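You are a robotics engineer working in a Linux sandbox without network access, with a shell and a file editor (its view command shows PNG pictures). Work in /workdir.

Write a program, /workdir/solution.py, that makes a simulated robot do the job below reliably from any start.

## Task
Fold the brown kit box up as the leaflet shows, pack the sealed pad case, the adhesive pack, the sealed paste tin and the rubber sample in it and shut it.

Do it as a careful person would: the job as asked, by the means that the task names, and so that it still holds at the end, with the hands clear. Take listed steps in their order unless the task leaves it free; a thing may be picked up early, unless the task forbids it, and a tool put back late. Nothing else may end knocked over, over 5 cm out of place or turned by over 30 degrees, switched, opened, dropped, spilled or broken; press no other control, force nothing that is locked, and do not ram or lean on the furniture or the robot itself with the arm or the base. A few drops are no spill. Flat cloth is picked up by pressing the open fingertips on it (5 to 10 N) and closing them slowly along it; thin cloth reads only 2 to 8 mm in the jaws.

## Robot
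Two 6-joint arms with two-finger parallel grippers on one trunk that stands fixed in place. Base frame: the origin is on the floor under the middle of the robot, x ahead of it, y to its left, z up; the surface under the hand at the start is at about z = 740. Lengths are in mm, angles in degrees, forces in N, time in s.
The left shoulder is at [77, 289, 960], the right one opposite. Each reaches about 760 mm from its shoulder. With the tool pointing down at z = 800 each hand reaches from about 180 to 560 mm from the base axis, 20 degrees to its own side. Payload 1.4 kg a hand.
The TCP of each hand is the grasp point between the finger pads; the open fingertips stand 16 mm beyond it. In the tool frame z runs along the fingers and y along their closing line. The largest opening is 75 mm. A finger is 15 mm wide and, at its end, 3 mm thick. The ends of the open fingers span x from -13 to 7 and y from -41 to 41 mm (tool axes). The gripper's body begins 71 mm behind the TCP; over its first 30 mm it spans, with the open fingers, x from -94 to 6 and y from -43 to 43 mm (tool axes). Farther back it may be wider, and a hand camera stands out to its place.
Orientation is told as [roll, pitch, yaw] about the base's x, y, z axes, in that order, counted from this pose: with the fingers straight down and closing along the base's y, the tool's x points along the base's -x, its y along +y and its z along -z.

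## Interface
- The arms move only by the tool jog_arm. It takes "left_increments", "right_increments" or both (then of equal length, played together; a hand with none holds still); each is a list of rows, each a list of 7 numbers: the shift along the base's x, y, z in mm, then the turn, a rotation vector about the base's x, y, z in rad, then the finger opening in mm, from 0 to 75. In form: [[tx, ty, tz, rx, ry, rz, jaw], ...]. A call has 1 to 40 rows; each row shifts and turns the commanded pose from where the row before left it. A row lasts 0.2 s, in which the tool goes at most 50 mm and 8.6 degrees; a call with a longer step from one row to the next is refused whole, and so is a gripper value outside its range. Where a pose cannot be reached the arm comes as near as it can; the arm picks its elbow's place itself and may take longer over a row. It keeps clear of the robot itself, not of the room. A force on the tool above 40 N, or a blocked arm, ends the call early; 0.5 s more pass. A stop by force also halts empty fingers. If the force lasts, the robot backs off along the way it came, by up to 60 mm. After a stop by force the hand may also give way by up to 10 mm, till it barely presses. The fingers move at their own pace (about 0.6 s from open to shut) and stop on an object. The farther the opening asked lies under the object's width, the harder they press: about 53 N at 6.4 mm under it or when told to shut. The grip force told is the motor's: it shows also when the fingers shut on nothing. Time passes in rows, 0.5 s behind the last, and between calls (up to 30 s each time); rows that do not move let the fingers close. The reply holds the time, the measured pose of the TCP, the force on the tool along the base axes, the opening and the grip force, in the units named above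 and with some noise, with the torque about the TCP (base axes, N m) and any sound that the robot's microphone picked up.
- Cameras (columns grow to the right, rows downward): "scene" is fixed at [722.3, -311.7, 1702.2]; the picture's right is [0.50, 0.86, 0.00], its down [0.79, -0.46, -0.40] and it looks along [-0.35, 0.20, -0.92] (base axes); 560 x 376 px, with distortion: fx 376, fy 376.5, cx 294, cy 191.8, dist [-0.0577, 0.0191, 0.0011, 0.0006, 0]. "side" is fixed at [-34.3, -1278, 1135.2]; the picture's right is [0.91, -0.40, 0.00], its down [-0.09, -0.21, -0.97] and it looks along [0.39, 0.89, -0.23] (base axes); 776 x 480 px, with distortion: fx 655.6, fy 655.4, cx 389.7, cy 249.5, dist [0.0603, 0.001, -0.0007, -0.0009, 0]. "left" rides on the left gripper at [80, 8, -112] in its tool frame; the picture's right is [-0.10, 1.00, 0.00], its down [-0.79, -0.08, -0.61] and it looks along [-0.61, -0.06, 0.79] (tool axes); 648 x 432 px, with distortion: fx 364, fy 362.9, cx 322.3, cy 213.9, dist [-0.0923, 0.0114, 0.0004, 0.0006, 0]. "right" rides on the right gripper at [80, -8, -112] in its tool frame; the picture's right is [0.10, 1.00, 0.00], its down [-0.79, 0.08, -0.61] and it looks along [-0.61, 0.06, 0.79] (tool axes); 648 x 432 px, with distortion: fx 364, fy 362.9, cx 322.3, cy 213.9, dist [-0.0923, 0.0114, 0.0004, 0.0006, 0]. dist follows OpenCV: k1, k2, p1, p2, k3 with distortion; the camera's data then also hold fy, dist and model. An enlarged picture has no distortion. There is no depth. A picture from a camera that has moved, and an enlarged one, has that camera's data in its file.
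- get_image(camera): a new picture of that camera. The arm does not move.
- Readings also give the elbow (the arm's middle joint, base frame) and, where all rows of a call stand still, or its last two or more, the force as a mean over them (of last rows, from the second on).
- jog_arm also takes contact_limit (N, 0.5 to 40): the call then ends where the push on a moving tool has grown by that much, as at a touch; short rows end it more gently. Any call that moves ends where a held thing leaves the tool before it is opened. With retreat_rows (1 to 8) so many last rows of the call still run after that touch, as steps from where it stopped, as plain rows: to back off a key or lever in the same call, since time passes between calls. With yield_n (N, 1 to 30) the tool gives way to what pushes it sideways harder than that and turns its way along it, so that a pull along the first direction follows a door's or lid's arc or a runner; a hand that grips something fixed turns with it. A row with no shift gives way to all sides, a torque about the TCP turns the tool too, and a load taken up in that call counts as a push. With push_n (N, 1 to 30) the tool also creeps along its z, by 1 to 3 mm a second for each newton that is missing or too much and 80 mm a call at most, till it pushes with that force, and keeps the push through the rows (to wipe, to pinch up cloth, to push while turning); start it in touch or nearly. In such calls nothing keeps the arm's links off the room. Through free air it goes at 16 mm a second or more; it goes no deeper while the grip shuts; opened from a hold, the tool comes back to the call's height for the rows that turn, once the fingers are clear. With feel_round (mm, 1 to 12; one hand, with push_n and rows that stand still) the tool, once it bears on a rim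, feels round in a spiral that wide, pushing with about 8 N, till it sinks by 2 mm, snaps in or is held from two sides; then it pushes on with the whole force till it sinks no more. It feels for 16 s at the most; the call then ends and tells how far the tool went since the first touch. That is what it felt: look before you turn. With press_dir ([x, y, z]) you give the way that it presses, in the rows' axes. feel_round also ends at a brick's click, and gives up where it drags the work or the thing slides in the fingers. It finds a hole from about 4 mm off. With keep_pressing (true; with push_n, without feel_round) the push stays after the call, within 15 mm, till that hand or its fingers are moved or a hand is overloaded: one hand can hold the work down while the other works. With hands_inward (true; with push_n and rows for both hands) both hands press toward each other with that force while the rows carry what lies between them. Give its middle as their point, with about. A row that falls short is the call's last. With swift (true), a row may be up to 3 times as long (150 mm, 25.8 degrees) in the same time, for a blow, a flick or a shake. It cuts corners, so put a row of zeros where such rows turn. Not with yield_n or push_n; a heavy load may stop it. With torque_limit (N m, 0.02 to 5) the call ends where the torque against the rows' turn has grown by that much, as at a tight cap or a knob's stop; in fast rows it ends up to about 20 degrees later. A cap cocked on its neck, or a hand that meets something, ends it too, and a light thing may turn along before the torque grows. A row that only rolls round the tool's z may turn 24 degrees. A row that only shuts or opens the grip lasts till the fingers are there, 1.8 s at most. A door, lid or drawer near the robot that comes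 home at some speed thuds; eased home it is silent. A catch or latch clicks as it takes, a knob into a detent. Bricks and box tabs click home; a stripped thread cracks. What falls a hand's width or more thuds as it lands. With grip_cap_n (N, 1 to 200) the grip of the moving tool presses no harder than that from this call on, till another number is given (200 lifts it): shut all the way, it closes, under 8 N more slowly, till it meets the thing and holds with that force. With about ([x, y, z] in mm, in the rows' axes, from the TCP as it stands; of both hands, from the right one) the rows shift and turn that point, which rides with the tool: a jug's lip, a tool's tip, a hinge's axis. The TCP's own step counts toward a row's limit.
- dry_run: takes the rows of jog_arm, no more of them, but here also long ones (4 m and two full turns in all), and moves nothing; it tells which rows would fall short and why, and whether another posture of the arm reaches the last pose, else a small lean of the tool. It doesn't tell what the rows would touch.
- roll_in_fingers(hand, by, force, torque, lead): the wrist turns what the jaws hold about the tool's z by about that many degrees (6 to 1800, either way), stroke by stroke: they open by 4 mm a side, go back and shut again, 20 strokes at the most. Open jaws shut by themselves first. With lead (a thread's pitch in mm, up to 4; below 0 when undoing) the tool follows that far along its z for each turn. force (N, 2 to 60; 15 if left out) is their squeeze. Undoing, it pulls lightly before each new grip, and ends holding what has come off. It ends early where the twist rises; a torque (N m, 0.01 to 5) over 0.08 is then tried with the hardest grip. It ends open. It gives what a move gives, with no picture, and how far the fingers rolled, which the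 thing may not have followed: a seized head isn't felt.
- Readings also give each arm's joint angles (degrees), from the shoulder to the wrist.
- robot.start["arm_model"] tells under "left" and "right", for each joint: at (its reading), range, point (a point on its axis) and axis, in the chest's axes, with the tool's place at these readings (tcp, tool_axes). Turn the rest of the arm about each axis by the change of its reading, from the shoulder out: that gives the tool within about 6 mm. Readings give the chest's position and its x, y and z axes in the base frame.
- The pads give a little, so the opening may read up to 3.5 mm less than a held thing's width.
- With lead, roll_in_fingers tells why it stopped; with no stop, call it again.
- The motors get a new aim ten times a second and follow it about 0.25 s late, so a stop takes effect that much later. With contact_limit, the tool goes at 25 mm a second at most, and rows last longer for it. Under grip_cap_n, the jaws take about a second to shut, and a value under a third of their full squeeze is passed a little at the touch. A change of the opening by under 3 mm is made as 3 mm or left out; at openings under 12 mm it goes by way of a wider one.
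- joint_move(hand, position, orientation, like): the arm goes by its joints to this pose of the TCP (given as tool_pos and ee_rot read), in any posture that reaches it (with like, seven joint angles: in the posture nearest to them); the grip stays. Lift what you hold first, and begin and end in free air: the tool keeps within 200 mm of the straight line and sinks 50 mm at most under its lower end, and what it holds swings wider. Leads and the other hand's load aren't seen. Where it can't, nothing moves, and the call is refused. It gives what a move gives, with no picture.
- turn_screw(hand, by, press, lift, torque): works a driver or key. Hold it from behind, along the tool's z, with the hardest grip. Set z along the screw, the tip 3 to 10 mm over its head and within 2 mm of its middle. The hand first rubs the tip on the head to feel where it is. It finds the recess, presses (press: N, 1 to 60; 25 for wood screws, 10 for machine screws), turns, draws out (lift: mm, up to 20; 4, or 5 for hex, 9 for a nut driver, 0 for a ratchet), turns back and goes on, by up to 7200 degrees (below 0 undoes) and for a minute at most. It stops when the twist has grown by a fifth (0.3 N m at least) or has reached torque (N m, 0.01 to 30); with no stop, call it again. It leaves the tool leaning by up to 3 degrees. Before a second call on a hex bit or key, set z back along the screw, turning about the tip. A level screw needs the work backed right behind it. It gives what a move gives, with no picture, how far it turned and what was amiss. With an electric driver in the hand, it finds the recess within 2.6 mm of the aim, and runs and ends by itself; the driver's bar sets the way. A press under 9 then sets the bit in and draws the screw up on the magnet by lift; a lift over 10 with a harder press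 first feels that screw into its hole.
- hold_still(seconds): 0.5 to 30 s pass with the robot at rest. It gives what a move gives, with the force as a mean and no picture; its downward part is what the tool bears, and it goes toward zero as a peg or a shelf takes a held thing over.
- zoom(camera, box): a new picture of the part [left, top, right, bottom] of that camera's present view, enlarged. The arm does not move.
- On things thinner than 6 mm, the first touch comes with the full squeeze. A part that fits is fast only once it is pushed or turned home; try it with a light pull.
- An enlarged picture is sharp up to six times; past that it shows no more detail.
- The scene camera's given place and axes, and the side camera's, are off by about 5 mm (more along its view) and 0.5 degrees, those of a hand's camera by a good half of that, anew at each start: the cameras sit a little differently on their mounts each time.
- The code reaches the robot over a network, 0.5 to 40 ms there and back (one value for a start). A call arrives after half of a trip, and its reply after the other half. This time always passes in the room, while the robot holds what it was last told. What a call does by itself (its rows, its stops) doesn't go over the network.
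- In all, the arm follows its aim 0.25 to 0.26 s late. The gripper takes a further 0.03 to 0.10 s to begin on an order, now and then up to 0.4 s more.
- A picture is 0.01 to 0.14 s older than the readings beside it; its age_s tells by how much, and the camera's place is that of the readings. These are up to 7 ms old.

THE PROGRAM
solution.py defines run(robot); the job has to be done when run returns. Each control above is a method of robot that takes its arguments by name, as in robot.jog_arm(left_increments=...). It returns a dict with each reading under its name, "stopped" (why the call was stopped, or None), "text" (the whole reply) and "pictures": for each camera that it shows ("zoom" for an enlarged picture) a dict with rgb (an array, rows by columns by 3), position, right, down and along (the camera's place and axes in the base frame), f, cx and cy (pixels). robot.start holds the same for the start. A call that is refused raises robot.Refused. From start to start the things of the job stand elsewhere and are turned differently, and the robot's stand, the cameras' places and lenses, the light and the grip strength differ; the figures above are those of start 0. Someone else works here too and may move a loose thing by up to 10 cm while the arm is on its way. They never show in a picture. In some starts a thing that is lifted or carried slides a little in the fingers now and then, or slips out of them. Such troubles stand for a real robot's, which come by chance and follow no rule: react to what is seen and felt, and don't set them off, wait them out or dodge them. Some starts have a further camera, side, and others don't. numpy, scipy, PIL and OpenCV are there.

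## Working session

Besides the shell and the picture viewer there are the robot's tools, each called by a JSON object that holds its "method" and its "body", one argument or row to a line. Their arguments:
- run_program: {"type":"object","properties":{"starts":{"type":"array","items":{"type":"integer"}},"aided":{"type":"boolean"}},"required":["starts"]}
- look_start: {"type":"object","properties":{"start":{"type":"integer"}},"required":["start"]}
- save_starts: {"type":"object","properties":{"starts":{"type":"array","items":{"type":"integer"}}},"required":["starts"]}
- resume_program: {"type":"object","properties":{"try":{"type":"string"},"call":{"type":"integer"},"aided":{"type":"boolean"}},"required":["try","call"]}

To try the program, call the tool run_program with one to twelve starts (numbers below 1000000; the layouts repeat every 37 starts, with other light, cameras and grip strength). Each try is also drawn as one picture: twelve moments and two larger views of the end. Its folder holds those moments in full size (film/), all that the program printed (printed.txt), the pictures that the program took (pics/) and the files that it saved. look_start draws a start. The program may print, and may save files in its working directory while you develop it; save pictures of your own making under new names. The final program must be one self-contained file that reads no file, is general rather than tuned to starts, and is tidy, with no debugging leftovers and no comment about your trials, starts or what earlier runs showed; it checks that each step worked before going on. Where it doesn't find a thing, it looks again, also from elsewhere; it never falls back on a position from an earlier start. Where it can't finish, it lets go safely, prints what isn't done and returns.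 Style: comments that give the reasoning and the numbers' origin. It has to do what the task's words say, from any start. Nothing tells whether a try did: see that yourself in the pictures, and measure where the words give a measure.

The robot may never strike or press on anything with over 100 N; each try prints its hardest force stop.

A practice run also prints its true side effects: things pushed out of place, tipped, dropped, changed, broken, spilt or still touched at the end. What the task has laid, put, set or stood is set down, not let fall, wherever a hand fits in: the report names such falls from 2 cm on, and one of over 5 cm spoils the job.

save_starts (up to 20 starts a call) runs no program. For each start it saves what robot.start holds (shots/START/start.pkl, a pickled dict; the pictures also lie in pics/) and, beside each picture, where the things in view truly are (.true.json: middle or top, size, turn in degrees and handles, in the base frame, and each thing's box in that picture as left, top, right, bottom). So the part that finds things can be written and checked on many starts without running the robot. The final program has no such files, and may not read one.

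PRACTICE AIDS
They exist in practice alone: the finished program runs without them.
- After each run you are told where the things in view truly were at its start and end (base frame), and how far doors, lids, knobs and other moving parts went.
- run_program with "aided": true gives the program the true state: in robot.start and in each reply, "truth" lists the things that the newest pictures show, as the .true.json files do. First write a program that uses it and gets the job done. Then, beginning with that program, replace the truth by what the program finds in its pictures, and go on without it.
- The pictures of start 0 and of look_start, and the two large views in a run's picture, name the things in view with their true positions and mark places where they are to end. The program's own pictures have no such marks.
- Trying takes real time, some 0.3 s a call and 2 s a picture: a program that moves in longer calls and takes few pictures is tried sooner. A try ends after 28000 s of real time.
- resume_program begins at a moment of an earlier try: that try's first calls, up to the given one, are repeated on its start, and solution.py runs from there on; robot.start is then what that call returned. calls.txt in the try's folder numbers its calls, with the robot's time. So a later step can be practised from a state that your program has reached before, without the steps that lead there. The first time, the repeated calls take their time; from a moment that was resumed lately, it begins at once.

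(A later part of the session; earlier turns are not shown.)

```bash
cd /workdir; cat src/7_pinch.py src/8_ears.py
```

```text
# ---------------------------------------------------------------- folding with one hand
# A crease keeps 0.55 of what it was bent beyond 11 degrees, and 0.65 if it is held there for 6 s. So each
# panel is lifted a little, then stood up, and then bent far past the upright.

SIDES = 'near', 'far'
DEPTH = {'near': 52.8, 'far': 52.8, 'near wing': 44.8, 'far wing': 44.8, 'flap': 45., 'top': 60.}
SPAN = {'near': (0, -60, 60), 'far': (0, -60, 60), 'flap': (0, -55, 55), 'near wing': (0, -30, 30), 'far wing': (0, -30, 30),
        'top': (-50, 50)}    # the inner wall is taken by a tab
# The side walls and the wings have to stay square, and the flap well short of it,
# since its spring against the front wall is all that keeps the lid shut.
GOAL = {'near': 149, 'far': 149, 'near wing': 168, 'far wing': 168, 'flap': 92}
PRESS = 19.    # as much as the arm gives at full stretch without counting as blocked
LIFTED = 12.5    # from this angle on an edge stands high enough for a fingertip to get a hold
LEVEL = -3.    # this roll puts the outer fingertip on the bench while the inner one is on the card


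def spring_back(angle):
    return .65 * max(angle - 11, 0)


def crease_moment(angle):
    """What a crease as long as a side wall's asks for: 3.5 N mm for each degree that it would spring back."""
    return 3.5 * (angle - spring_back(angle))


class Pinch:
    """A hand astride a crease. Places are (outward, up) from the crease. The inner fingertip,
    the anchor, pins the card; a roll of the hand lifts the outer one."""

    inset, press, clearance = 7., PRESS, 11.
    rolls = 40, 34, 28, 22

    def __init__(self, box, name, hand, along, flip, roll):
        origin, self.axis = box.crease(name)
        self.origin = (origin + along * self.axis) * [1, 1, 0] + (TABLE + CARD / 2) * UP
        self.out = cross(UP, self.axis)
        self.name, self.hand, self.flip, self.roll = name, hand, flip, roll
        self.depth, self.start = DEPTH[name], max(box.angles[name], 0)
        self.touch = name, PANELS[name].parent, 'floor', 'inner', name + ' front ear', name + ' back ear'

    def span(self, roll, inset, angle):
        """The opening at which the outer finger just touches the panel."""
        if angle - roll <= 90:
            return inset * cos(roll) + self.depth * cos(angle - roll) + CARD / 2 * (sin(angle - roll) - sin(roll))
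        return (inset * sin(angle) + CARD / 2 * (1 - cos(angle))) / sin(angle - roll)

    def key(self, roll, anchor, gap, angle, press=0., moment=0., jaw=None):
        """`press` bears on the anchor, and `moment` turns about it as the fold does."""
        closing = cos(roll) * self.out + sin(roll) * UP
        y, z = self.flip * closing, sin(roll) * self.out - cos(roll) * UP
        p = self.origin + anchor[0] * self.out + anchor[1] * UP + gap / 2 * closing
        wrench = wrench_at(-press * UP, -gap / 2 * closing) + np.r_[0, 0, 0, moment * self.axis]
        return Key(p, np.stack([cross(y, z), y, z], 1), gap if jaw is None else jaw, wrench, {self.name: angle})

    def landing(self):
        """Hover, come close, touch and press. On a flat panel the outer fingertip takes a share of the
        push at first, so that it is sure to reach the bench."""
        wide = min(75, self.span(LEVEL, self.inset, self.start) + self.clearance)
        stages = ((25 + self.depth * sin(self.start), 0, 0), (4, 0, 0), (-2, 1, .5), (0, .6 * self.press, .3), (0, self.press, .12))
        return [self.key(LEVEL, (-self.inset, CARD / 2 + height), wide, self.start, press, -share * press * wide * (self.start < 20))
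                for height, press, share in stages]

    def leaving(self, roll, inset, angle):
        return [self.key(turned, (-inset, CARD / 2 + height), 75, angle, press)
                for turned, height, press in ((roll, 0, 3), (roll / 2, 8, 0), (0, 22 + self.depth * sin(angle), 0))]

    def keys(self):
        return self.landing() + self.folding()


class Lift(Pinch):
    """The pad catches a flat panel's cut edge by only a millimetre, and creeps off it within seconds.
    With the anchor right on the crease the opening stays the same, so the roll can be quick."""

    inset, squeeze = 3., 13

    def folding(self):
        gap = self.span(LEVEL, 0, self.start)
        return [self.key(roll, (0, CARD / 2), gap, self.start + roll - LEVEL, self.press - max(roll, 0) / 7,
                         2 * (roll - LEVEL) if roll > LEVEL else -.12 * self.press * gap, gap - 1.4)
                for roll in np.linspace(LEVEL, self.roll, 5)]

    def work(self, rig):
        arm, keys = rig.arms[self.hand], self.folding()
        arm.jaw = 0
        rig.move(self.hand, [keys[0]._replace(jaw=0)], 3, rest=5, grip_cap_n=self.squeeze)
        arm.jaw = arm.gap - .8
        keys = [key._replace(jaw=arm.jaw) for key in keys]
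        rig.belief.folded(self.name, max(self.start, 10), 7)
        rig.move(self.hand, keys[1:], 14, rest=2, grip_cap_n=200)
        rig.move(self.hand, keys[2:3], 10)
        rig.move(self.hand, self.leaving(self.roll / 2, 3, 18))


class Climb(Pinch):
    """Once the edge stands 10 mm high, it sticks on the outer pad as the fingers shut, and the inner
    fingertip slides up the panel's face: the panel ends upright between the pads. Rolled further, it
    bends with the bench holding the rest of the blank down."""

    press = 10.
    rolls = 59, 56, 52, 46, 40, 34, 28, 22

    def __init__(self, box, name, hand, along, flip, roll):
        super().__init__(box, name, hand, along, flip, min(roll, GOAL[name] - 90))

    def landing(self):
        """A panel that stands already needs no anchor."""
        if self.start < 45:
            return super().landing()
        return [self.key(0, (self.depth * cos(self.start) / 2 - 30, self.depth * sin(self.start) + above), 60, self.start)
                for above in (25, -15, -15)]

    def on_face(self, angle, radius, side):
        return np.array([cos(angle), sin(angle)]) * radius + side * CARD / 2 * np.array([sin(angle), -cos(angle)])

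    def clamped(self, roll, radius, press):
        """From 135 degrees on a side wall's ears bear on the blank and bend back, at 30 N mm a degree."""
        angle = 90 + roll
        ears = 30 * max(angle - 135, 0) * (self.name in SIDES)
        press += ears / 60
        return self.key(roll, self.on_face(angle, radius, -1), CARD, angle, press,
                        crease_moment(angle) * (press > 0) + ears - press * radius * sin(roll), 0)

    def folding(self, radius=32.):
        return [self.clamped(roll, radius, 3) for roll in np.linspace(0, self.roll, 5)]

    def work(self, rig):
        arm = rig.arms[self.hand]
        rig.belief.folded(self.name, (self.start + 45) / 2, 20)
        arm.jaw = 0
        if arm.wrench.any():
            rig.move(self.hand, [self.key(-2, (-1, CARD / 2), 24, self.start, self.press, jaw=0)], rest=2)
        else:
            rig.move(self.hand, [self.clamped(0, self.depth - 15, 0)], 4, rest=3)
        for _ in range(2):    # the edge has carried the hand up, and does so further as the push eases
            radius = (arm.pose()[0] - self.origin) @ UP
            rig.move(self.hand, [self.clamped(-2, radius, 3)], 8)
        if not 1 < arm.gap < 4:
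            raise Stopped(f'the {self.name} panel was not caught')
        if radius < 22:    # too deep for the hand to roll far
            rig.move(self.hand, [self.clamped(0, height, 0)._replace(jaw=16) for height in (radius, 32)], 6)
            arm.jaw = 0
            rig.move(self.hand, [self.clamped(0, 32, 0)], rest=3)
        radius = (arm.pose()[0] - self.origin) @ UP
        hoped, upright = spring_back(90 + self.roll), self.clamped(0, radius, 0)
        rig.belief.folded(self.name, hoped - 15, 15)
        rig.move(self.hand, self.folding(radius), 8)
        rig.wait(6)
        rig.belief.folded(self.name, hoped, 4)
        if self.name in SIDES and self.roll > 50:
            for ear in self.touch[-2:]:
                rig.belief.folded(ear, 100 - 2 * self.roll, 7)
        rig.move(self.hand, [self.clamped(self.roll / 2, radius, 3), upright], 10)
        out = upright.p + self.depth * cos(hoped) / 2 * self.out
        rig.move(self.hand, [Key(out, upright.R, 60)], 6, rest=1)
        rig.move(self.hand, [Key(out + (75 - radius) * UP, upright.R, 60)])


class Flatten(Pinch):
    """Where the wrist cannot roll far enough, the outer fingertip carries a standing panel over toward the
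    anchor, keeping to one spot on it. A tilted fingertip holds with a friction of only 0.3, so the arm
    pushes inward as well, as hard as the bench's friction (also 0.3) takes."""

    inset, press = 52., 18.
    rolls = 40, 35, 30

    def folding(self):
        keys, radius = [], self.inset * sin(self.roll)
        for angle in np.linspace(self.start, GOAL[self.name], 9):
            out = self.inset + radius * cos(angle) + CARD / 2 * sin(angle)
            up = radius * sin(angle) - CARD / 2 * (1 + cos(angle))
            roll = atan(up, out)
            gap = np.hypot(out, up) if angle - roll > 90 else min(75, self.span(roll, self.inset, angle))
            push = min(crease_moment(angle), 4 * (angle - self.start)) / radius
            key = self.key(roll, (-self.inset, CARD / 2), gap, angle, self.press, push * (radius + self.inset * cos(angle)))
            inward = wrench_at(-min(push * sin(angle), .32 * self.press) * self.out, -self.flip * gap / 2 * key.R[:, 1])
            keys.append(key._replace(wrench=key.wrench + inward))
        return keys

    def work(self, rig):
        keys, hoped = self.folding(), spring_back(GOAL[self.name])
        rig.belief.folded(self.name, (self.start + hoped) / 2, 12)
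        for key in keys:
            rig.move(self.hand, [key], 8)
        rig.wait(6)
        rig.move(self.hand, keys[:1:-1], 8)
        rig.move(self.hand, self.leaving(self.roll * .6, self.inset, hoped))


def plan_pinch(room, box, floor, name, enough=0.):
    """The best (kind, hand, along, flip, roll). Once a panel stands, only what takes it to `enough` will do."""
    def margin_of(grip, need):
        pinch = grip[0](box, name, *grip[1:])
        return min(pinch.origin[0] - room.bench.edge - 6,
                   room.margin(pinch.hand, pinch.keys(), pinch.touch, need, box=box, other=room.parked(OTHER[pinch.hand])))

    angle = box.angles[name]
    if angle < LIFTED:
        ways = [((Lift.rolls[0] - roll) / 3, Lift, roll) for roll in Lift.rolls]
    else:
        rolls = {min(roll, GOAL[name] - 90) for roll in Climb.rolls}
        ways = [((max(rolls) - roll) / 3, Climb, roll) for roll in rolls if angle < 50 or spring_back(90 + roll) >= enough]
        ways += [(3 + (Flatten.rolls[0] - roll) / 3, Flatten, roll) for roll in Flatten.rolls if angle >= 50 and 'wing' in name]
    return best([(cost + abs(along) / 50, (kind, hand, along, flip, roll)) for cost, kind, roll in ways
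                 for hand, along, flip in product(HANDS if name == 'top' else ['right'], SPAN[name], (1, -1))], margin_of, floor)


def arrive(rig, hand, key):
    """Goes to a pose over the work and looks from there, which takes out what is left of the arm's
    error. False if the box no longer lies where the move was planned for."""
    planned = rig.room.box
    rig.park(OTHER[hand])
    rig.travel(hand, key, 1)
    return rig.look(hand) is not None and norm(rig.room.box.local(key.p) - planned.local(key.p)) < 15


def pinch(rig, name, kind, *grip):
    hand = grip[0]
    if arrive(rig, hand, kind(rig.room.box, name, *grip).landing()[0]):
        action = kind(rig.room.box, name, *grip)
        with rig.backing_off(hand):
            rig.move(hand, action.landing()[1:2], rest=1)
            rig.settle(hand)
            rig.move(hand, action.landing()[2:], 4)
            action.work(rig)
        rig.belief.moved(9)
    inspect(rig, hand, name)


def wall_keys(box, name, along, flip, lean):
    """Over a standing wall, astride it, and shut on it. A wall that leans out is pulled upright."""
    origin, axis = box.crease(name)
    out = cross(UP, axis)
    R = turn(lean * out) @ np.stack([-flip * axis, flip * out, -UP], 1)
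    p = origin + along * axis + 32 * UP
    return [Key(p + 12 * out + 45 * UP, R, 75), Key(p + 12 * out, R, 75), Key(p + 4 * out, R, 30), Key(p, R, 0)]


def pin_keys(box, u, v, spin, tilt, toward, jaw=0):
    """Over a spot of the flat blank, close to it, touching it, and pressing the fingertips on it."""
    p, R = box.point(u, v, CARD + 2 * sin(tilt)), box.axes @ tool(spin, tilt, toward)
    return [Key(p + 80 * UP, R, jaw), Key(p + 6 * UP, R, jaw)] + [Key(p, R, jaw, wrench_at(-push * UP)) for push in (1, 9)]


def slide_keys(box, name, *grip):
    return pin_keys(box, *grip) if name == 'floor' else wall_keys(box, name, *grip)


def slide_way(box, goal):
    """The box at the corners of an L: it is turned and pushed across where it is farthest from the things."""
    corner = np.where([True, False, True], *((goal, box.pose) if goal[1] > box.pose[1] else (box.pose, goal)))
    return [box, Box(corner, box.angles), Box(goal, box.angles)]


def plan_shift(room, goal):
    """A grip on a standing wall. While there is none, the open fingertips drag the blank by its middle: the pads
    hold with a friction of 0.8, and the card on the bench with only 0.3. They cannot turn it, though."""
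    def margin_of(grip, need):
        touch = grip[0], grip[0] + ' front ear', grip[0] + ' back ear', 'top', 'inner', 'back'
        return min(room.margin('right', slide_keys(box, *grip)[2 * (i == 1):], touch, need, box=box, other=room.parked('left'))
                   for i, box in enumerate(slide_way(room.box, goal)))

    walls = [name for name in SIDES if room.box.angles[name] > 50]
    grips = [(abs(grip[1]) / 50 + abs(grip[3]) / 5, grip) for grip in product(walls, (0, -50, 50), (1, -1), (0, 20, -20))]
    if not walls and abs(goal[2] - room.box.pose[2]) < 3:
        grips = [(abs(u) / 15 + abs(spin - 20) / 40 + tilt / 5, ('floor', u, -66, spin, tilt, spin, 70))
                 for u, spin, tilt in product((0, -30, 30), (20, 60, -30), (0, 15))]
    return best(grips, margin_of)[0]


def shift(rig, goal, grip):
    """Slides the box, and sees where that leaves the things beside it. A wall is lifted by 5 mm for that, or
    card that overhangs the bench would catch on its edge."""
    room, arm, planned, by_wall = rig.room, rig.arms['right'], rig.room.box, grip[0] in SIDES
    if arrive(rig, 'right', slide_keys(planned, *grip)[0]):
        keys = slide_keys(room.box, *grip)
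        with rig.backing_off('right'):
            rig.move('right', keys[1:2])
            rig.move('right', keys[2:], 4, rest=3)
            if not by_wall or 1 < arm.gap < 5:
                for box in slide_way(room.box, goal)[1:]:
                    start, keys = keys[3], slide_keys(box, *grip)
                    way = keys[3].p - start.p
                    rub = wrench_at(-.3 * start.wrench[2] * way / max(norm(way), 10))
                    rig.move('right', [key._replace(p=key.p + 5 * by_wall * UP, wrench=key.wrench + rub) for key in (start, keys[3])], 6)
                    rig.belief.moved(0, box.pose)
                if by_wall:
                    rig.move('right', keys[3:], 3)
                    rig.settle('right', 3)
            rig.move('right', keys[1:2], 6, rest=1, grip_cap_n=200)
            rig.move('right', keys[:1])
        rig.belief.moved(12)
        if by_wall:
            rig.belief.folded(grip[0], planned.angles[grip[0]], 3)
    inspect(rig, 'right')
    spot(rig, rig.picture('scene'), [thing.name for thing in room.outside()])


def make_room(rig, planner, *task, good=-1.):
    """A plan for the task. If there is no good one, the box is first slid to where there is."""
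    room = rig.room
    for _ in range(3):
        plan, score = planner(room, room.box, -np.inf, *task)
        move, score = None, score + 3
        if plan is not None and score - 3 > good:
            break
        for cost, pose in sorted(room.places(), key=lambda place: place[0]):
            there, gain = planner(room, Box(pose, room.box.angles), score + cost, *task)
            grip = there and plan_shift(room, pose)
            if grip:
                move, score = (pose, grip), gain - cost
                if gain > 1:
                    break
        if move is None:
            break
        shift(rig, *move)
        good = -12
    else:
        plan = planner(room, room.box, -np.inf, *task)[0]
    if plan is None:
        raise NoRoom(f'no room for the hands ({task[0]})')
    return plan


def raise_panel(rig, name, enough):
    """Pinches a panel, in whichever way its angle allows, until it stays at the angle wanted."""
    for _ in range(8):
        if rig.room.box.angles[name] >= enough:
            return
        pinch(rig, name, *make_room(rig, plan_pinch, name, enough + 2))
    raise Trouble(f'the {name} panel does not stay up')


def raise_sides(rig):
    """The far wall has to stay square by itself, and the wrist only rolls that far while the near one still
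    lies flat. For the near one it seldom does, so that one is held upright later."""
    raise_panel(rig, 'far', 85)
    raise_panel(rig, 'near', 63)


def fold_wings(rig):
    """Wings and flap are creased while the lid still lies on the bench, which backs it."""
    room, wanted = rig.room, {'near wing': 85, 'far wing': 85, 'flap': 35}
    for _ in range(14):
        left = [name for name in wanted if room.box.angles[name] < wanted[name]]
        if not left:
            return
        name = max(left, key=lambda name: plan_pinch(room, room.box, -99, name, wanted[name])[1])
        pinch(rig, name, *make_room(rig, plan_pinch, name, wanted[name]))
    raise Trouble('the wings or the flap do not stay folded')


# ---------------------------------------------------------------- the ears

EARS = [name for name in HINGES if name.endswith(' ear')]
BACK_EARS = [name for name in EARS if 'back' in name]
# How far an ear is turned, and how far it has to stay in. A rising wall pushes the front ears further in,
# as the side walls can still give. Behind, it would jam under an ear that is 3 degrees short of square.
EAR_TURN = {name: (168, 87.5) if name in BACK_EARS else (150, 70) for name in EARS}


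def ear_keys(box, name, hand, flip, lead, press=5.):
    """Over an ear, astride it, shut on it, turned round its crease, and off it. The shutting fingers may
    already bend it by `lead`. The hand presses the side wall down along its whole length."""
    wall, (s, t), start = PANELS[name].parent, np.sign(PANELS[name].pivot[:2]), box.angles[name]
    goal = EAR_TURN[name][0]

    def place(lean, angle, height):
        R, origin = box.folded({wall: lean, name: angle}).frames()[name]
        return origin + R @ [s * (91.5 + height), t * (83.3 + 44 + 4 * flip), CARD / 2], R

    def key(angle, jaw, share=0.):
        p, R = place(89, angle, 32)
        x, z = flip * t * R[:, 1], -s * R[:, 0]
        return Key(p, np.stack([x, cross(z, x), z], 1), jaw, wrench_at(-share * press * UP, box.crease(wall)[0] - p), {name: angle})

    rest = min(spring_back(goal), 92)
    first, last = key(start + lead, 0), key(rest, 40)
    astride = Key(place(box.angles[wall], start, 40)[0] * [1, 1, 0] + first.p[2] * UP, first.R, 50)
    return ([astride._replace(p=astride.p + 45 * UP), astride, first]
            + [key(angle, 0, 1) for angle in np.linspace(start + lead, goal, 8)]
            + [key(rest + more, 0, more / 45) for more in (45, 20, 0)] + [last, last._replace(p=last.p + 50 * UP)])


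def plan_pin(room, box, hand, pivot, work):
    """How this hand best keeps the blank from turning about `pivot`, while the other one goes through `work`."""
    def margin_of(pin, need):
        return min(box.point(*pin[:2], 0)[0] - room.bench.edge - 10,
                   room.margin(hand, pin_keys(box, *pin), ('floor', 'front', 'top', 'back', 'lid'), need, swept, box))

    swept, side = room.arms[OTHER[hand]].shape(*work), SIDE[hand]
    flat = (-300 if box.angles['back'] + box.angles['lid'] < 8 else -60), (130 if box.angles['front'] < 10 else 60)
    spots = [(u, side * v) for u, v in product((-72, -35, 35, 72), (40, 125, 170, 230)) if flat[0] < side * v < flat[1]]
    levers = {spot: norm(spot - pivot[:2]) for spot in spots}
    postures = (0, 0, 0), (0, 25, 60), (60, 25, 90), (-45, 35, 60), (45, 40, 60), (-45, 55, 90), (45, 55, 35), (30, 55, 55)
    return best([(tilt / 15 + abs(spin) / 60 + max(220 - levers[spot], 0) / 30, (*spot, side * spin, tilt, -side * toward))
                 for spot in spots if levers[spot] > 125 for spin, tilt, toward in postures], margin_of, -20)


def plan_ear(room, box, floor, name):
    def margin_of(grip, need):
        keys = ear_keys(box, name, *grip)
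        margin = min(box.crease(wall)[0][0] - room.bench.edge - 6, room.margin(grip[0], keys, (name, wall), need, room.parked(OTHER[grip[0]]), box))
        if margin < need:
            return margin
        pins[grip], score = plan_pin(room, box, OTHER[grip[0]], PANELS[name].pivot * [91.5 / 118.6, 1, 0], keys[:11])
        return min(margin, max(3 + score / 2, -3) if pins[grip] else -3.9)

    wall, pins = PANELS[name].parent, {}
    grip, score = best([(grip[2] / 10, grip) for grip in product(HANDS, (1, -1), (0, 15, 30))], margin_of, floor)
    return grip and (grip, pins[grip]), score


def turn_ear(rig, name, grip, press):
    hand, keys = grip[0], ear_keys(rig.room.box, name, *grip, press)
    rig.move(hand, keys[1:2])
    rig.move(hand, keys[2:3], 4, rest=3)
    if rig.arms[hand].gap < 1:
        raise Stopped(f'the {name} was not caught')
    rig.belief.folded(name, EAR_TURN[name][1] + 6, 10)
    rig.move(hand, keys[3:11], 14)
    rig.wait(7 if name in BACK_EARS else 3)
    rig.move(hand, keys[11:14], 14)
    rig.move(hand, keys[14:15], rest=2)
    rig.move(hand, keys[15:])


def fold_ear(rig, name, grip, pin):
    """The other hand pins the blank, which would otherwise turn along. Where there is no room for that,
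    the turning hand presses harder."""
    room, hand, holder, wall = rig.room, grip[0], OTHER[grip[0]], PANELS[name].parent
    with rig.backing_off(hand, holder):
        if pin is None:
            if arrive(rig, hand, ear_keys(room.box, name, *grip)[0]):
                turn_ear(rig, name, grip, 12)
        elif arrive(rig, holder, pin_keys(room.box, *pin)[0]):
            hold = pin_keys(room.box, *pin)
            rig.move(holder, hold[1:2])
            rig.move(holder, hold[2:], 4)
            rig.belief.moved(2)
            rig.travel(hand, ear_keys(room.box, name, *grip)[0], 1)
            rig.look(hand)
            turn_ear(rig, name, grip, 5)
            rig.move(holder, hold[1::-1])
    rig.belief.moved(8)
    rig.belief.folded(wall, room.box.angles[wall], 3)
    rig.park(holder)
    inspect(rig, hand, name, sure=3)


def fold_ears(rig):
    """The ear with most room goes first, so that the box is slid as seldom as can be."""
    room = rig.room
    raise_panel(rig, 'top', LIFTED)    # the ears would be in the way later
    for _ in range(10):
        left = [name for name in EARS if room.box.angles[name] < EAR_TURN[name][1]]
        if not left:
            return
        name = max(left, key=lambda name: plan_ear(room, room.box, -99, name)[1])
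        fold_ear(rig, name, *make_room(rig, plan_ear, name))
    raise Trouble('the ears do not stay folded in')
```

```bash
cd /workdir; cat src/9_front.py src/9b_lid.py
```

```text
# ---------------------------------------------------------------- the front wall, with two hands

# The near wall leans out, which lifts its ear above the front wall. There the ear would jam under the inner
# wall by friction, so the right hand keeps the near wall upright while the left one works.

FRONT_PARTS = 'front', 'top', 'inner', 'near front ear', 'far front ear'


def aside(key):
    """From here the right hand can turn and travel without coming near the left one."""
    return key._replace(p=key.p - 100 * EY + 15 * UP)


def hold_keys(box, *grip):
    """Shut on the near wall, keeping it upright and pressing it on the bench."""
    keys = wall_keys(box, 'near', *grip)
    origin, axis = box.crease('near')
    keys[-1] = keys[-1]._replace(R=turn(axis) @ keys[-1].R)
    return keys + [keys[-1]._replace(wrench=wrench_at(-12 * UP, origin - keys[-1].p), folds={'near': 90})]


def plan_hold(room, box, floor, work):
    """The best way for the right hand to hold the box while the left one goes through `work`."""
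    def margin_of(grip, need):
        keys = hold_keys(box, *grip)
        return min(box.crease('near')[0][0] - room.bench.edge - 6, room.margin('right', [aside(keys[0]), *keys], ['near'], need, swept, box))

    swept = room.arms['left'].shape(*work)
    return best([(abs(along) / 25 + abs(lean) / 10, (along, flip, lean))
                 for along, flip, lean in product((0, -25, -50), (1, -1), (0, -15, -30))], margin_of, floor)


class Roll:
    """The left hand's inner fingertip on the inner wall, `radius` from its crease. It pushes with `force`
    and pulls `outward` along the card. Where no gap is given, the outer finger is on the front wall, and
    pushes that `inward`. The tip's corner and the arm's bending put the touch 3 mm ahead of the tip."""

    def __init__(self, box, along, lean):
        self.box, self.along, self.lean = box, along, lean
        self.start = [box.angles[name] for name in FRONT_PARTS[:3]]

    def key(self, front, top, inner, radius, roll, gap, force, outward=0., inward=0., off=3.):
        u, v = self.box.axes[:, 0], self.box.axes[:, 1]
        folds = {'front': front, 'top': top, 'inner': inner}
        R, t = self.box.folded(folds).frames()['inner']
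        tip = t + R @ [self.along, PANELS['inner'].pivot[1] + radius, -off * min(1, (270 - front - top - inner) / 60)]
        turned = turn(-roll * u) @ turn(self.lean * v)
        y, z = turned @ v, -turned @ UP
        gap = (88 - self.box.local(tip)[1]) / cos(roll) if gap is None else gap
        return Key(tip + gap / 2 * y, np.stack([cross(y, z), y, z], 1), gap,
                   wrench_at(R @ [0, outward, force], -gap / 2 * y) + wrench_at(-inward * v, gap / 2 * y), folds)

    def lag(self, arm, key):
        """How far the inner fingertip is short of its place at this key, across the card."""
        p, R = arm.pose()
        return (key.p - key.jaw / 2 * key.R[:, 1] - p + arm.gap / 2 * R[:, 1]) @ self.box.folded(key.folds).frames()['inner'][0][:, 2]

    def behind(self, front, off, force):
        """The hand wide open, with its outer fingertip on the front wall."""
        folds = dict(zip(FRONT_PARTS, (front, *self.start[1:])))
        R, t = self.box.folded(folds).frames()['front']
        axes = self.key(*self.start, 0, 42, 0, 0).R
        lever = 37.5 * axes[:, 1]
        return Key(t + R @ [self.along, PANELS['front'].pivot[1] + 38, -off] - lever, axes, 75, wrench_at(force * R[:, 2], lever), folds)

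    def raising(self):
        """The shut fingers go under the lifted edge and carry it round; the front wall has the longer lever and
        rises first. If the wall has sprung back and the inner wall overhangs, the outer finger does that."""
        def level(out, height, push=0.):
            return self.key(*self.start, 0, 42, 0, 0)._replace(p=self.box.point(self.along, out, height), wrench=wrench_at(push * (UP - v)))

        v, (front, top, inner) = self.box.axes[:, 1], self.start
        if top + inner > 65:
            near = self.behind(front, 8, 0)
            return ([near._replace(p=near.p - 75 * near.R[:, 2]), near] + [self.behind(angle, 1, 4) for angle in ((front + 88) / 2, 88)]
                    + [self.key(89, top, inner, 40 if top + inner > 84 else 22, 25, None, 1, 0, 4)])
        (_, foot, under), (_, edge, high) = (self.box.local(self.key(*self.start, radius, 42, 0, 0, off=0).p) for radius in (7, 50))
        edge, under = max(edge, foot + 10), max(under, 9)
        low = np.clip(high - 9, 4, under)
        bent = max(top + inner - 2, 28)
        rows = [(12, bent + 2, 4, 10, 42, 0, 3.2, .5, .5, 2), (30, bent, 2, 10, 42, 0, 4.5, .5, 0, 2),
                (55, bent, 2, 10, 42, 0, 4, .3, 0, 2), (85, bent, 2, 10, 42, 15, 3.5, 0, 0, 1)]
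        return ([level(edge + 45, 65), level(edge + 14, low + 2), level(edge - 4, low), level(foot + 2, under, 2)]
                + [self.key(*row) for row in rows if row[0] > front + 5])

    def rolling(self):
        """Of two creases in a row, the one that gives first takes all the bend. The top one has to, so the
        fingertip stays close to it until it is square. It then goes out, for the lever that the tabs need
        to scrape over the floor."""
        #       front top inner radius roll gap force outward inward
        rows = [(89, 40, 5, 18, 38, 36, 5, .5), (89, 60, 7, 20, 32, 38, 7.5), (89, 85, 9, 22, 24, None, 8, 0, 2),
                (89, 85, 10, 40, 20, None, 3, 2, 4), (89, 92, 25, 40, 10, None, 6, 1, 3), (89, 90, 50, 40, 0, None, 5.5, 2.5, 4),
                (89, 88, 72, 41, 0, None, 5, 3, 6)]
        return [row for row in rows if row[1] + row[2] > sum(self.start[1:]) + 10]

    def closing(self):
        keys = [self.key(89, 78, 100, 42, 0, None, 6, 3, 7)]
        shut = keys[0]._replace(jaw=4, wrench=wrench_at(-self.box.axes[:, 1] - 6 * UP))
        free = Key(shut.p, shut.R, 35, folds=shut.folds)
        return keys + [shut, free, free._replace(p=free.p + 70 * UP)]

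    def keys(self):
        return self.raising() + [self.key(*row) for row in self.rolling()] + self.closing()

    def work(self, rig):
        """Where the card does not give, the push grows by 2 N at a time, as long as the arm can take that."""
        arm = rig.arms['left']
        for key in self.raising()[1:]:
            rig.insist('left', key, 6, rest=2)
        for row in self.rolling():
            for extra in (0, 2, 4, 6) if row[4] else (0, 2):
                key = self.key(*row[:6], row[6] + extra, *row[7:])
                rig.insist('left', key, 6, rest=2)
                if self.lag(arm, key) < 3 + row[3] / 15 or norm(arm.sent[0] - arm.p) > 95:
                    break
        for key in self.closing()[:2]:
            rig.insist('left', key, 6, rest=3)
        if not 6 < arm.gap < 11:
            raise Stopped('the inner wall did not go down')


def strip_keys(box, along, lean, roll, spin, force):
    """The flat of the shut fingertips on the strip between the two creases. The tabs stand in their slots'
    mouths; they click home at about 12 N, and 26 N levels the strip."""
    R, p = box.axes @ turn(roll * EX) @ turn(lean * EY) @ tool(spin), box.point(along, 79.5, 57.5)
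    return [Key(p - 40 * R[:, 2], R, 0), Key(p + 6 * UP, R, 0)] + [Key(p, R, 0, wrench_at(-push * UP)) for push in (3, force)]


def plan_press(room, box, floor, places, force, other):
    def margin_of(press, need):
        keys = strip_keys(box, *press)
        return min(box.point(press[0], 83, 0)[0] - room.bench.edge - 10,
                   room.margin('right', [aside(keys[0]), *keys], FRONT_PARTS + SIDES, need, other, box))

    return best([(abs(lean) / 10 + abs(roll - 5) / 10, (along, lean, roll, spin, force))
                 for along, lean, roll, spin in product(places, (0, 10, 20, -10, -20), (0, 10, 20), (-90, 90))], margin_of, floor)


def plan_front(room, box, floor, name):
    def left_margin(grip, need):
        work = Roll(box, *grip).keys()
        margin = min(box.point(grip[0], 83, 0)[0] - room.bench.edge - 6, room.margin('left', work, FRONT_PARTS, need, room.parked('right'), box))
        if margin < need:
            return margin
        hold, first = plan_hold(room, box, 2 * need - 6, work)
        if hold is None:
            return -np.inf
        press, second = plan_press(room, box.folded(work[-3].folds), 2 * need - 6, (60, 74), 18, room.arms['left'].shape(work[-3]))
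        others[grip] = hold, press
        return min(margin, 3 + min(first, second) / 2) if press else -np.inf

    others = {}
    grip, score = best([(abs(along + 20) / 25 + abs(lean + 12) / 8, (along, lean))
                        for along, lean in product((-15, -35, -55), (-5, -15, -28))], left_margin, floor)
    return grip and (grip, *others[grip]), score


def press_strip(rig, press):
    """Returns the way back."""
    over = strip_keys(rig.room.box, *press)[0]
    rig.travel('right', aside(over))
    rig.move('right', [over], 20, rest=1)
    rig.look('right')
    keys = strip_keys(rig.room.box, *press)
    rig.move('right', keys[1:2], 6, rest=1)
    rig.settle('right')
    rig.move('right', keys[2:], 4, rest=3)
    return keys[2::-1] + [aside(over)]


def check_front(rig, clicked):
    """Without a click the wall may well have sprung open again, about half way."""
    if not clicked:
        for name, angle in zip(FRONT_PARTS[:3], (65, 55, 75)):
            rig.belief.folded(name, angle, 22)
        for name in SIDES + FRONT_PARTS[3:]:
            rig.belief.folded(name, 82, 9)
    rig.belief.moved(8)
    rig.believe()
    rig.park('right')
    inspect(rig, 'left', *FRONT_PARTS[:3], sure=5)


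def roll_front(rig, grip, holder, press):
    """The right hand holds a side wall upright, as a stop for the front wall, while the left one rolls the
    inner wall over. Then the left one keeps it there while the right one presses the tabs home."""
    room, left, clicks = rig.room, rig.arms['left'], rig.clicks
    if arrive(rig, 'right', hold_keys(room.box, *holder)[0]):
        hold = hold_keys(room.box, *holder)
        with rig.backing_off(*HANDS):
            rig.move('right', hold[1:2])
            rig.move('right', hold[2:4], 4, rest=3)
            if not 1 < rig.arms['right'].gap < 5:
                raise Stopped('the side wall was not caught')
            rig.move('right', hold[4:])
            rig.belief.folded('near', 89, 2)
            rig.belief.moved(3)
            rig.believe()
            rig.travel('left', Roll(room.box, *grip).raising()[0], 1)
            rig.look('left')
            roll = Roll(room.box, *grip)
            for name, angle in zip(FRONT_PARTS, (45, 45, 45, 88, 88)):
                rig.belief.folded(name, angle, 3 if 'ear' in name else 20)
            roll.work(rig)
            rig.move('right', hold[3:4])
            rig.move('right', hold[1:2], 6, rest=1)
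            rig.move('right', [hold[0], aside(hold[0])])
            for name, angle in zip(FRONT_PARTS + ('near', 'far'), (90, 72, 108, 89, 89, 88.5, 88.5)):
                rig.belief.folded(name, angle, 1.5)
            rig.belief.moved(6)
            rig.believe()
            back = press_strip(rig, press)
            for jaw in (9.5, 13, 35):
                rig.insist('left', Key(*left.key()[:2], jaw), rest=3)
            rig.move('right', back, 8)
            rig.move('left', roll.closing()[-1:])
        check_front(rig, rig.clicks > clicks)


def level_strip(rig):
    rig.park('left')
    press = plan_press(rig.room, rig.room.box, -np.inf, (0, -35, -65), 27, rig.room.parked('left'))[0]
    if press:
        with rig.backing_off('right'):
            rig.move('right', press_strip(rig, press), 8)


def fold_front(rig):
    """The tabs click home. A wall that stands without that may only be jammed, and has to bear two presses."""
    room, clicks, presses = rig.room, rig.clicks, 0
    for _ in range(10):
        if room.box.angles['front'] < 84 or room.box.angles['top'] + room.box.angles['inner'] < 160:
            clicks, presses = rig.clicks, 0
            roll_front(rig, *make_room(rig, plan_front, 'front wall'))
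        elif presses == 2 or presses and rig.clicks > clicks:
            rig.belief.locked(*FRONT_PARTS, *SIDES)
            rig.believe()
            return
        else:
            level_strip(rig)
            presses += 1
            check_front(rig, rig.clicks > clicks)
    raise Trouble('the tabs do not catch in their slots')


# ---------------------------------------------------------------- the lid, with two hands

LID = 163.    # from its crease to the flap's
LID_PARTS = 'back', 'lid', 'flap', 'near wing', 'far wing'
TILT = 28.    # lifts the lid's end above the rack


def across(box, roll, lean):
    """Tool axes with the fingers closing along v. A roll tips the hand toward the lid, a lean away from the robot."""
    return box.axes @ turn(roll * EX) @ turn(lean * EY) @ DOWN


def lid_key(box, lean, back, lid, radius, roll, force, off=0.):
    """The shut fingers push on the lid's outside. While they are steeper than the lid, its end rests on them."""
    folds = {'back': back, 'lid': lid}
    R, t = box.folded(folds).frames()['lid']
    steeper = max(100 - roll - back - lid, 0)
    off += (LID - radius) * sin(steeper) / cos(steeper) + 2.5 * abs(cos(roll + back + lid - 90))
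    return Key(t + R @ [0, PANELS['lid'].pivot[1] - radius, -off], across(box, roll, lean), 0, wrench_at(force * R[:, 2]), folds)


def tilt_keys(box, lean):
    """Over the front wall, astride it, shut on it, and tipped about its foot."""
    R, p, tipped = across(box, 0, lean), box.point(0, 83.2, 24), Box(box.pose, box.angles, TILT)
    return [Key(p + 60 * UP, R, 50), Key(p, R, 50), Key(p, R, 5, wrench_at(-4 * UP)),
            Key(tipped.point(0, 83.2, 24), across(tipped, 0, lean), 5, wrench_at(-4 * UP))]


def raise_keys(box, lean, flat):
    """Under the lifted end of the lid with the hand rolled `flat`, round till the back wall meets the ears,
    and gently back. The lid's own crease gives some 10 degrees on the way."""
    box = Box(box.pose, box.angles, TILT)
    under = lid_key(box, lean, -4, 0, 145, flat, 0, 8)
    keys = [under._replace(p=under.p - 60 * box.axes[:, 1]), under]
    keys += [lid_key(box, lean, back, 8, 145, np.interp(back, [10, 45], [flat, 58]), 1.6) for back in np.linspace(0, 88, 7)]
    return keys + [lid_key(box, lean, back, lid, 140, 58, force, off) for back, lid, force, off in
                   ((90, 15, 2.2, 0), (85, 12, 1, 0), (60, 10, .5, 0), (40, 6, 0, 0), (40, 6, 0, 25))]


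def plan_raise(room, box, floor, name):
    def left_margin(lean, need):
        return room.margin('left', tilt_keys(box, lean), FRONT_PARTS, need, room.parked('right'), box)

    def right_margin(grip, need):
        return room.margin('right', raise_keys(box, *grip), LID_PARTS, need, room.arms['left'].shape(tilt_keys(box, left)[-1]),
                           Box(box.pose, box.angles, TILT))

    left, score = best([(abs(lean + 10) / 10, lean) for lean in (0, -15, -30)], left_margin, floor)
    if left is None:
        return None, floor
    right, other = best([(abs(grip[0] + 30) / 10, grip) for grip in product((-22, -30, -38), (84, 76))], right_margin, floor)
    return right and (left, right), min(score, other)


def lift_lid(rig, left, right):
    """The left hand holds the box tipped up by its front wall while the right one raises back wall and lid."""
    room = rig.room
    if arrive(rig, 'left', tilt_keys(room.box, left)[0]):
        box = room.box
        hold, push = tilt_keys(box, left), raise_keys(box, *right)
        with rig.backing_off(*HANDS):
            rig.move('left', hold[1:2])
            rig.move('left', hold[2:3], 4, rest=3)
            if not 6 < rig.arms['left'].gap < 12:
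                raise Stopped('the front wall was not caught')
            rig.move('left', hold[3:], 8, rest=2)
            room.box = Box(box.pose, box.angles, TILT)
            rig.travel('right', push[0], 1)
            rig.belief.folded('back', 40, 10)
            rig.belief.folded('lid', 8, 8)
            rig.move('right', push[1:10], 10)
            rig.wait(6)
            rig.move('right', push[10:], 14)
            room.box = room.box.folded({'back': 40, 'lid': 6})
            rig.park('right')
            rig.move('left', hold[2:3], 8)
            rig.move('left', hold[1:2], rest=2)
            rig.move('left', hold[:1])
        rig.belief.moved(12)
    inspect(rig, 'left', 'back', 'lid', sure=3)


def raise_lid(rig):
    """The back ears are looked at anew, as the work since may have pushed one out."""
    for _ in range(3):
        if rig.room.box.angles['back'] > 30:
            return
        for ear in BACK_EARS:
            rig.belief.folded(ear, rig.room.box.angles[ear], 8)
        inspect(rig, 'right', *BACK_EARS)
        fold_ears(rig)
        lift_lid(rig, *make_room(rig, plan_raise, 'lid'))
    raise Trouble('the lid does not stay up')


def stop_keys(box, lean):
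    """The shut fingers stand against the front wall, high up, so that the box can neither slide nor tip."""
    R, p = across(box, -42, lean), box.point(0, 90, 38)
    return [Key(p - 50 * R[:, 2], R, 0), Key(p, R, 0)]


def shut_keys(box, lean):
    """The front fingertip stands the lid up, slides down it, and carries it over until the wings are in.
    The other one then comes down on the back wall, and the two hold the corner between them."""
    def key(back, lid, radius, force, gap=0., off=0.):
        one = lid_key(box, lean, back, lid, radius, 40, force, off)
        gap = (box.local(one.p)[1] + 88) / cos(40) if gap is None else gap
        return one._replace(p=one.p - gap / 2 * one.R[:, 1], jaw=gap, wrench=wrench_at(one.wrench[:3], gap / 2 * one.R[:, 1]))

    back, lid = box.angles['back'], box.angles['lid']
    if back + lid < 100:
        keys = [key(back, lid, 135, 0, off=30), key(back, lid, 135, 0), key(max(80, back), lid + 8, 135, 1), key(88, lid + 10, 55, 1.5)]
    else:
        keys = [key(back, lid, 55, 0, off=30), key(back, lid, 55, 0)]
    return keys + [key(90, max(42, lid), 50, 2, 20), key(90, max(42, lid), 50, 2, 75), key(90, 62, 50, 1.8, 75), key(90, 62, 50, 1.8, None)]


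def tuck_keys(box, lean, slip=0.):
    """One fingertip folds the flap past square while the other one brings the lid down, until the flap's edge
    is behind the front wall. The hand then rolls the first one out, and presses the lid home with the second.
    `slip` shifts all that toward the front wall."""
    gap, radius, start = 58, 32, box.angles['flap']

    def key(lid, flap, off=0., roll=None, press=1.):
        folds = {'back': 90, 'lid': lid, 'flap': flap}
        frames = box.folded(folds).frames()
        (R, t), (top, corner) = frames['flap'], frames['lid']
        if roll is None:
            tip = t + R @ [0, PANELS['flap'].pivot[1] - radius, 0]
            axes = across(box, 90 - lid - np.degrees(np.arcsin((tip - corner) @ top[:, 2] / gap)), lean)
            push = min(3.5 * max(flap - start, 0), crease_moment(flap)) / radius * .85
        else:
            axes, push = across(box, roll, lean), 0
            tip = corner + top @ [0, PANELS['lid'].pivot[1] - 108, 0] + gap * axes[:, 1]
        lever = gap / 2 * axes[:, 1]
        return Key(tip - lever + off * UP + slip * box.axes[:, 1], axes, gap,
                   wrench_at(push * R[:, 2], lever) + wrench_at(press * top[:, 2], -lever), folds)

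    return ([key(62, start, 40, press=0), key(62, start, 5, press=0), key(63, 70, press=0), key(65, 85, press=0), key(68, 106)]
            + [key(72, 110), key(78, 108), key(80, 98, roll=-8, press=2), key(84, 94, roll=2, press=3)]
            + [key(90, 90, off, 7, press) for off, press in ((2, 4), (5, 0), (40, 0))])


def plan_shut(room, box, floor, name):
    def left_margin(lean, need):
        return min(room.margin('left', keys(box, lean), FRONT_PARTS + LID_PARTS, need, room.parked('right'), box)
                   for keys in (tuck_keys, stop_keys))

    def right_margin(lean, need):
        keys = shut_keys(box, lean)
        return min(room.margin('right', keys, LID_PARTS, need, room.arms['left'].shape(stop_keys(box, left)[-1]), box) + 4,
                   room.margin('right', keys[-1:], LID_PARTS, need, room.arms['left'].shape(tuck_keys(box, left)[5]), box))

    leans = [(abs(lean + 10) / 10, lean) for lean in (0, -15, -28)]
    left, score = best(leans, left_margin, floor)
    if left is None:
        return None, floor
    right, other = best(leans, right_margin, floor)
    return (None if right is None else (left, right)), min(score, other)


def tuck_lid(rig, left, right):
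    """The box weighs next to nothing, so each hand in turn takes up the other one's push."""
    room = rig.room
    if arrive(rig, 'left', stop_keys(room.box, left)[0]):
        stop, push = stop_keys(room.box, left), shut_keys(room.box, right)
        with rig.backing_off(*HANDS):
            rig.move('left', stop[1:], 6, rest=1)
            rig.travel('right', push[0], 1)
            rig.belief.folded('back', 89, 2)
            rig.belief.folded('lid', 60, 10)
            rig.belief.moved(4)
            rig.move('right', push[1:], 8, rest=2, brace=.8)
            rig.move('left', stop[:1])
            rig.believe()
            rig.travel('left', tuck_keys(room.box, left)[0], 1)
            rig.look('left')
            if room.box.angles['lid'] < 50:
                raise Stopped('the wings catch on the side walls')
            box = room.box
            tuck = tuck_keys(box, left)
            rig.move('left', tuck[1:2], rest=1)
            rig.move('left', tuck[2:5], 6, rest=2, brace=.6)
            rig.belief.folded('flap', 106, 8)
            rig.belief.folded('lid', 68, 3)
            rig.belief.moved(3)
            rig.look('left')
            slip = np.clip(room.box.angles['flap'] - 104, -16, 16) * .4    # a degree is 0.56 mm at the fingertip
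            tuck = tuck_keys(box, left, slip)
            rig.move('left', tuck[5:10], 6, rest=5, brace=.6)
            rig.move('left', tuck[10:])
            rig.move('right', [Key(push[-1].p - 70 * push[-1].R[:, 2], push[-1].R, push[-1].jaw)])
        for name, angle, spread in (('back', 87, 4), ('lid', 88, 14), ('flap', 75, 20)):
            rig.belief.folded(name, angle, spread)
        rig.belief.moved(10)
        rig.believe()
    rig.park('left')
    inspect(rig, 'right', 'back', 'lid')


def shut_lid(rig):
    """With its flap anywhere but inside, the lid springs up by 15 degrees or more."""
    for _ in range(5):
        tuck_lid(rig, *make_room(rig, plan_shut, 'lid'))
        if rig.room.box.angles['back'] > 82 and rig.room.box.angles['back'] + rig.room.box.angles['lid'] > 174:
            return
    raise Trouble('the lid does not stay shut')
```

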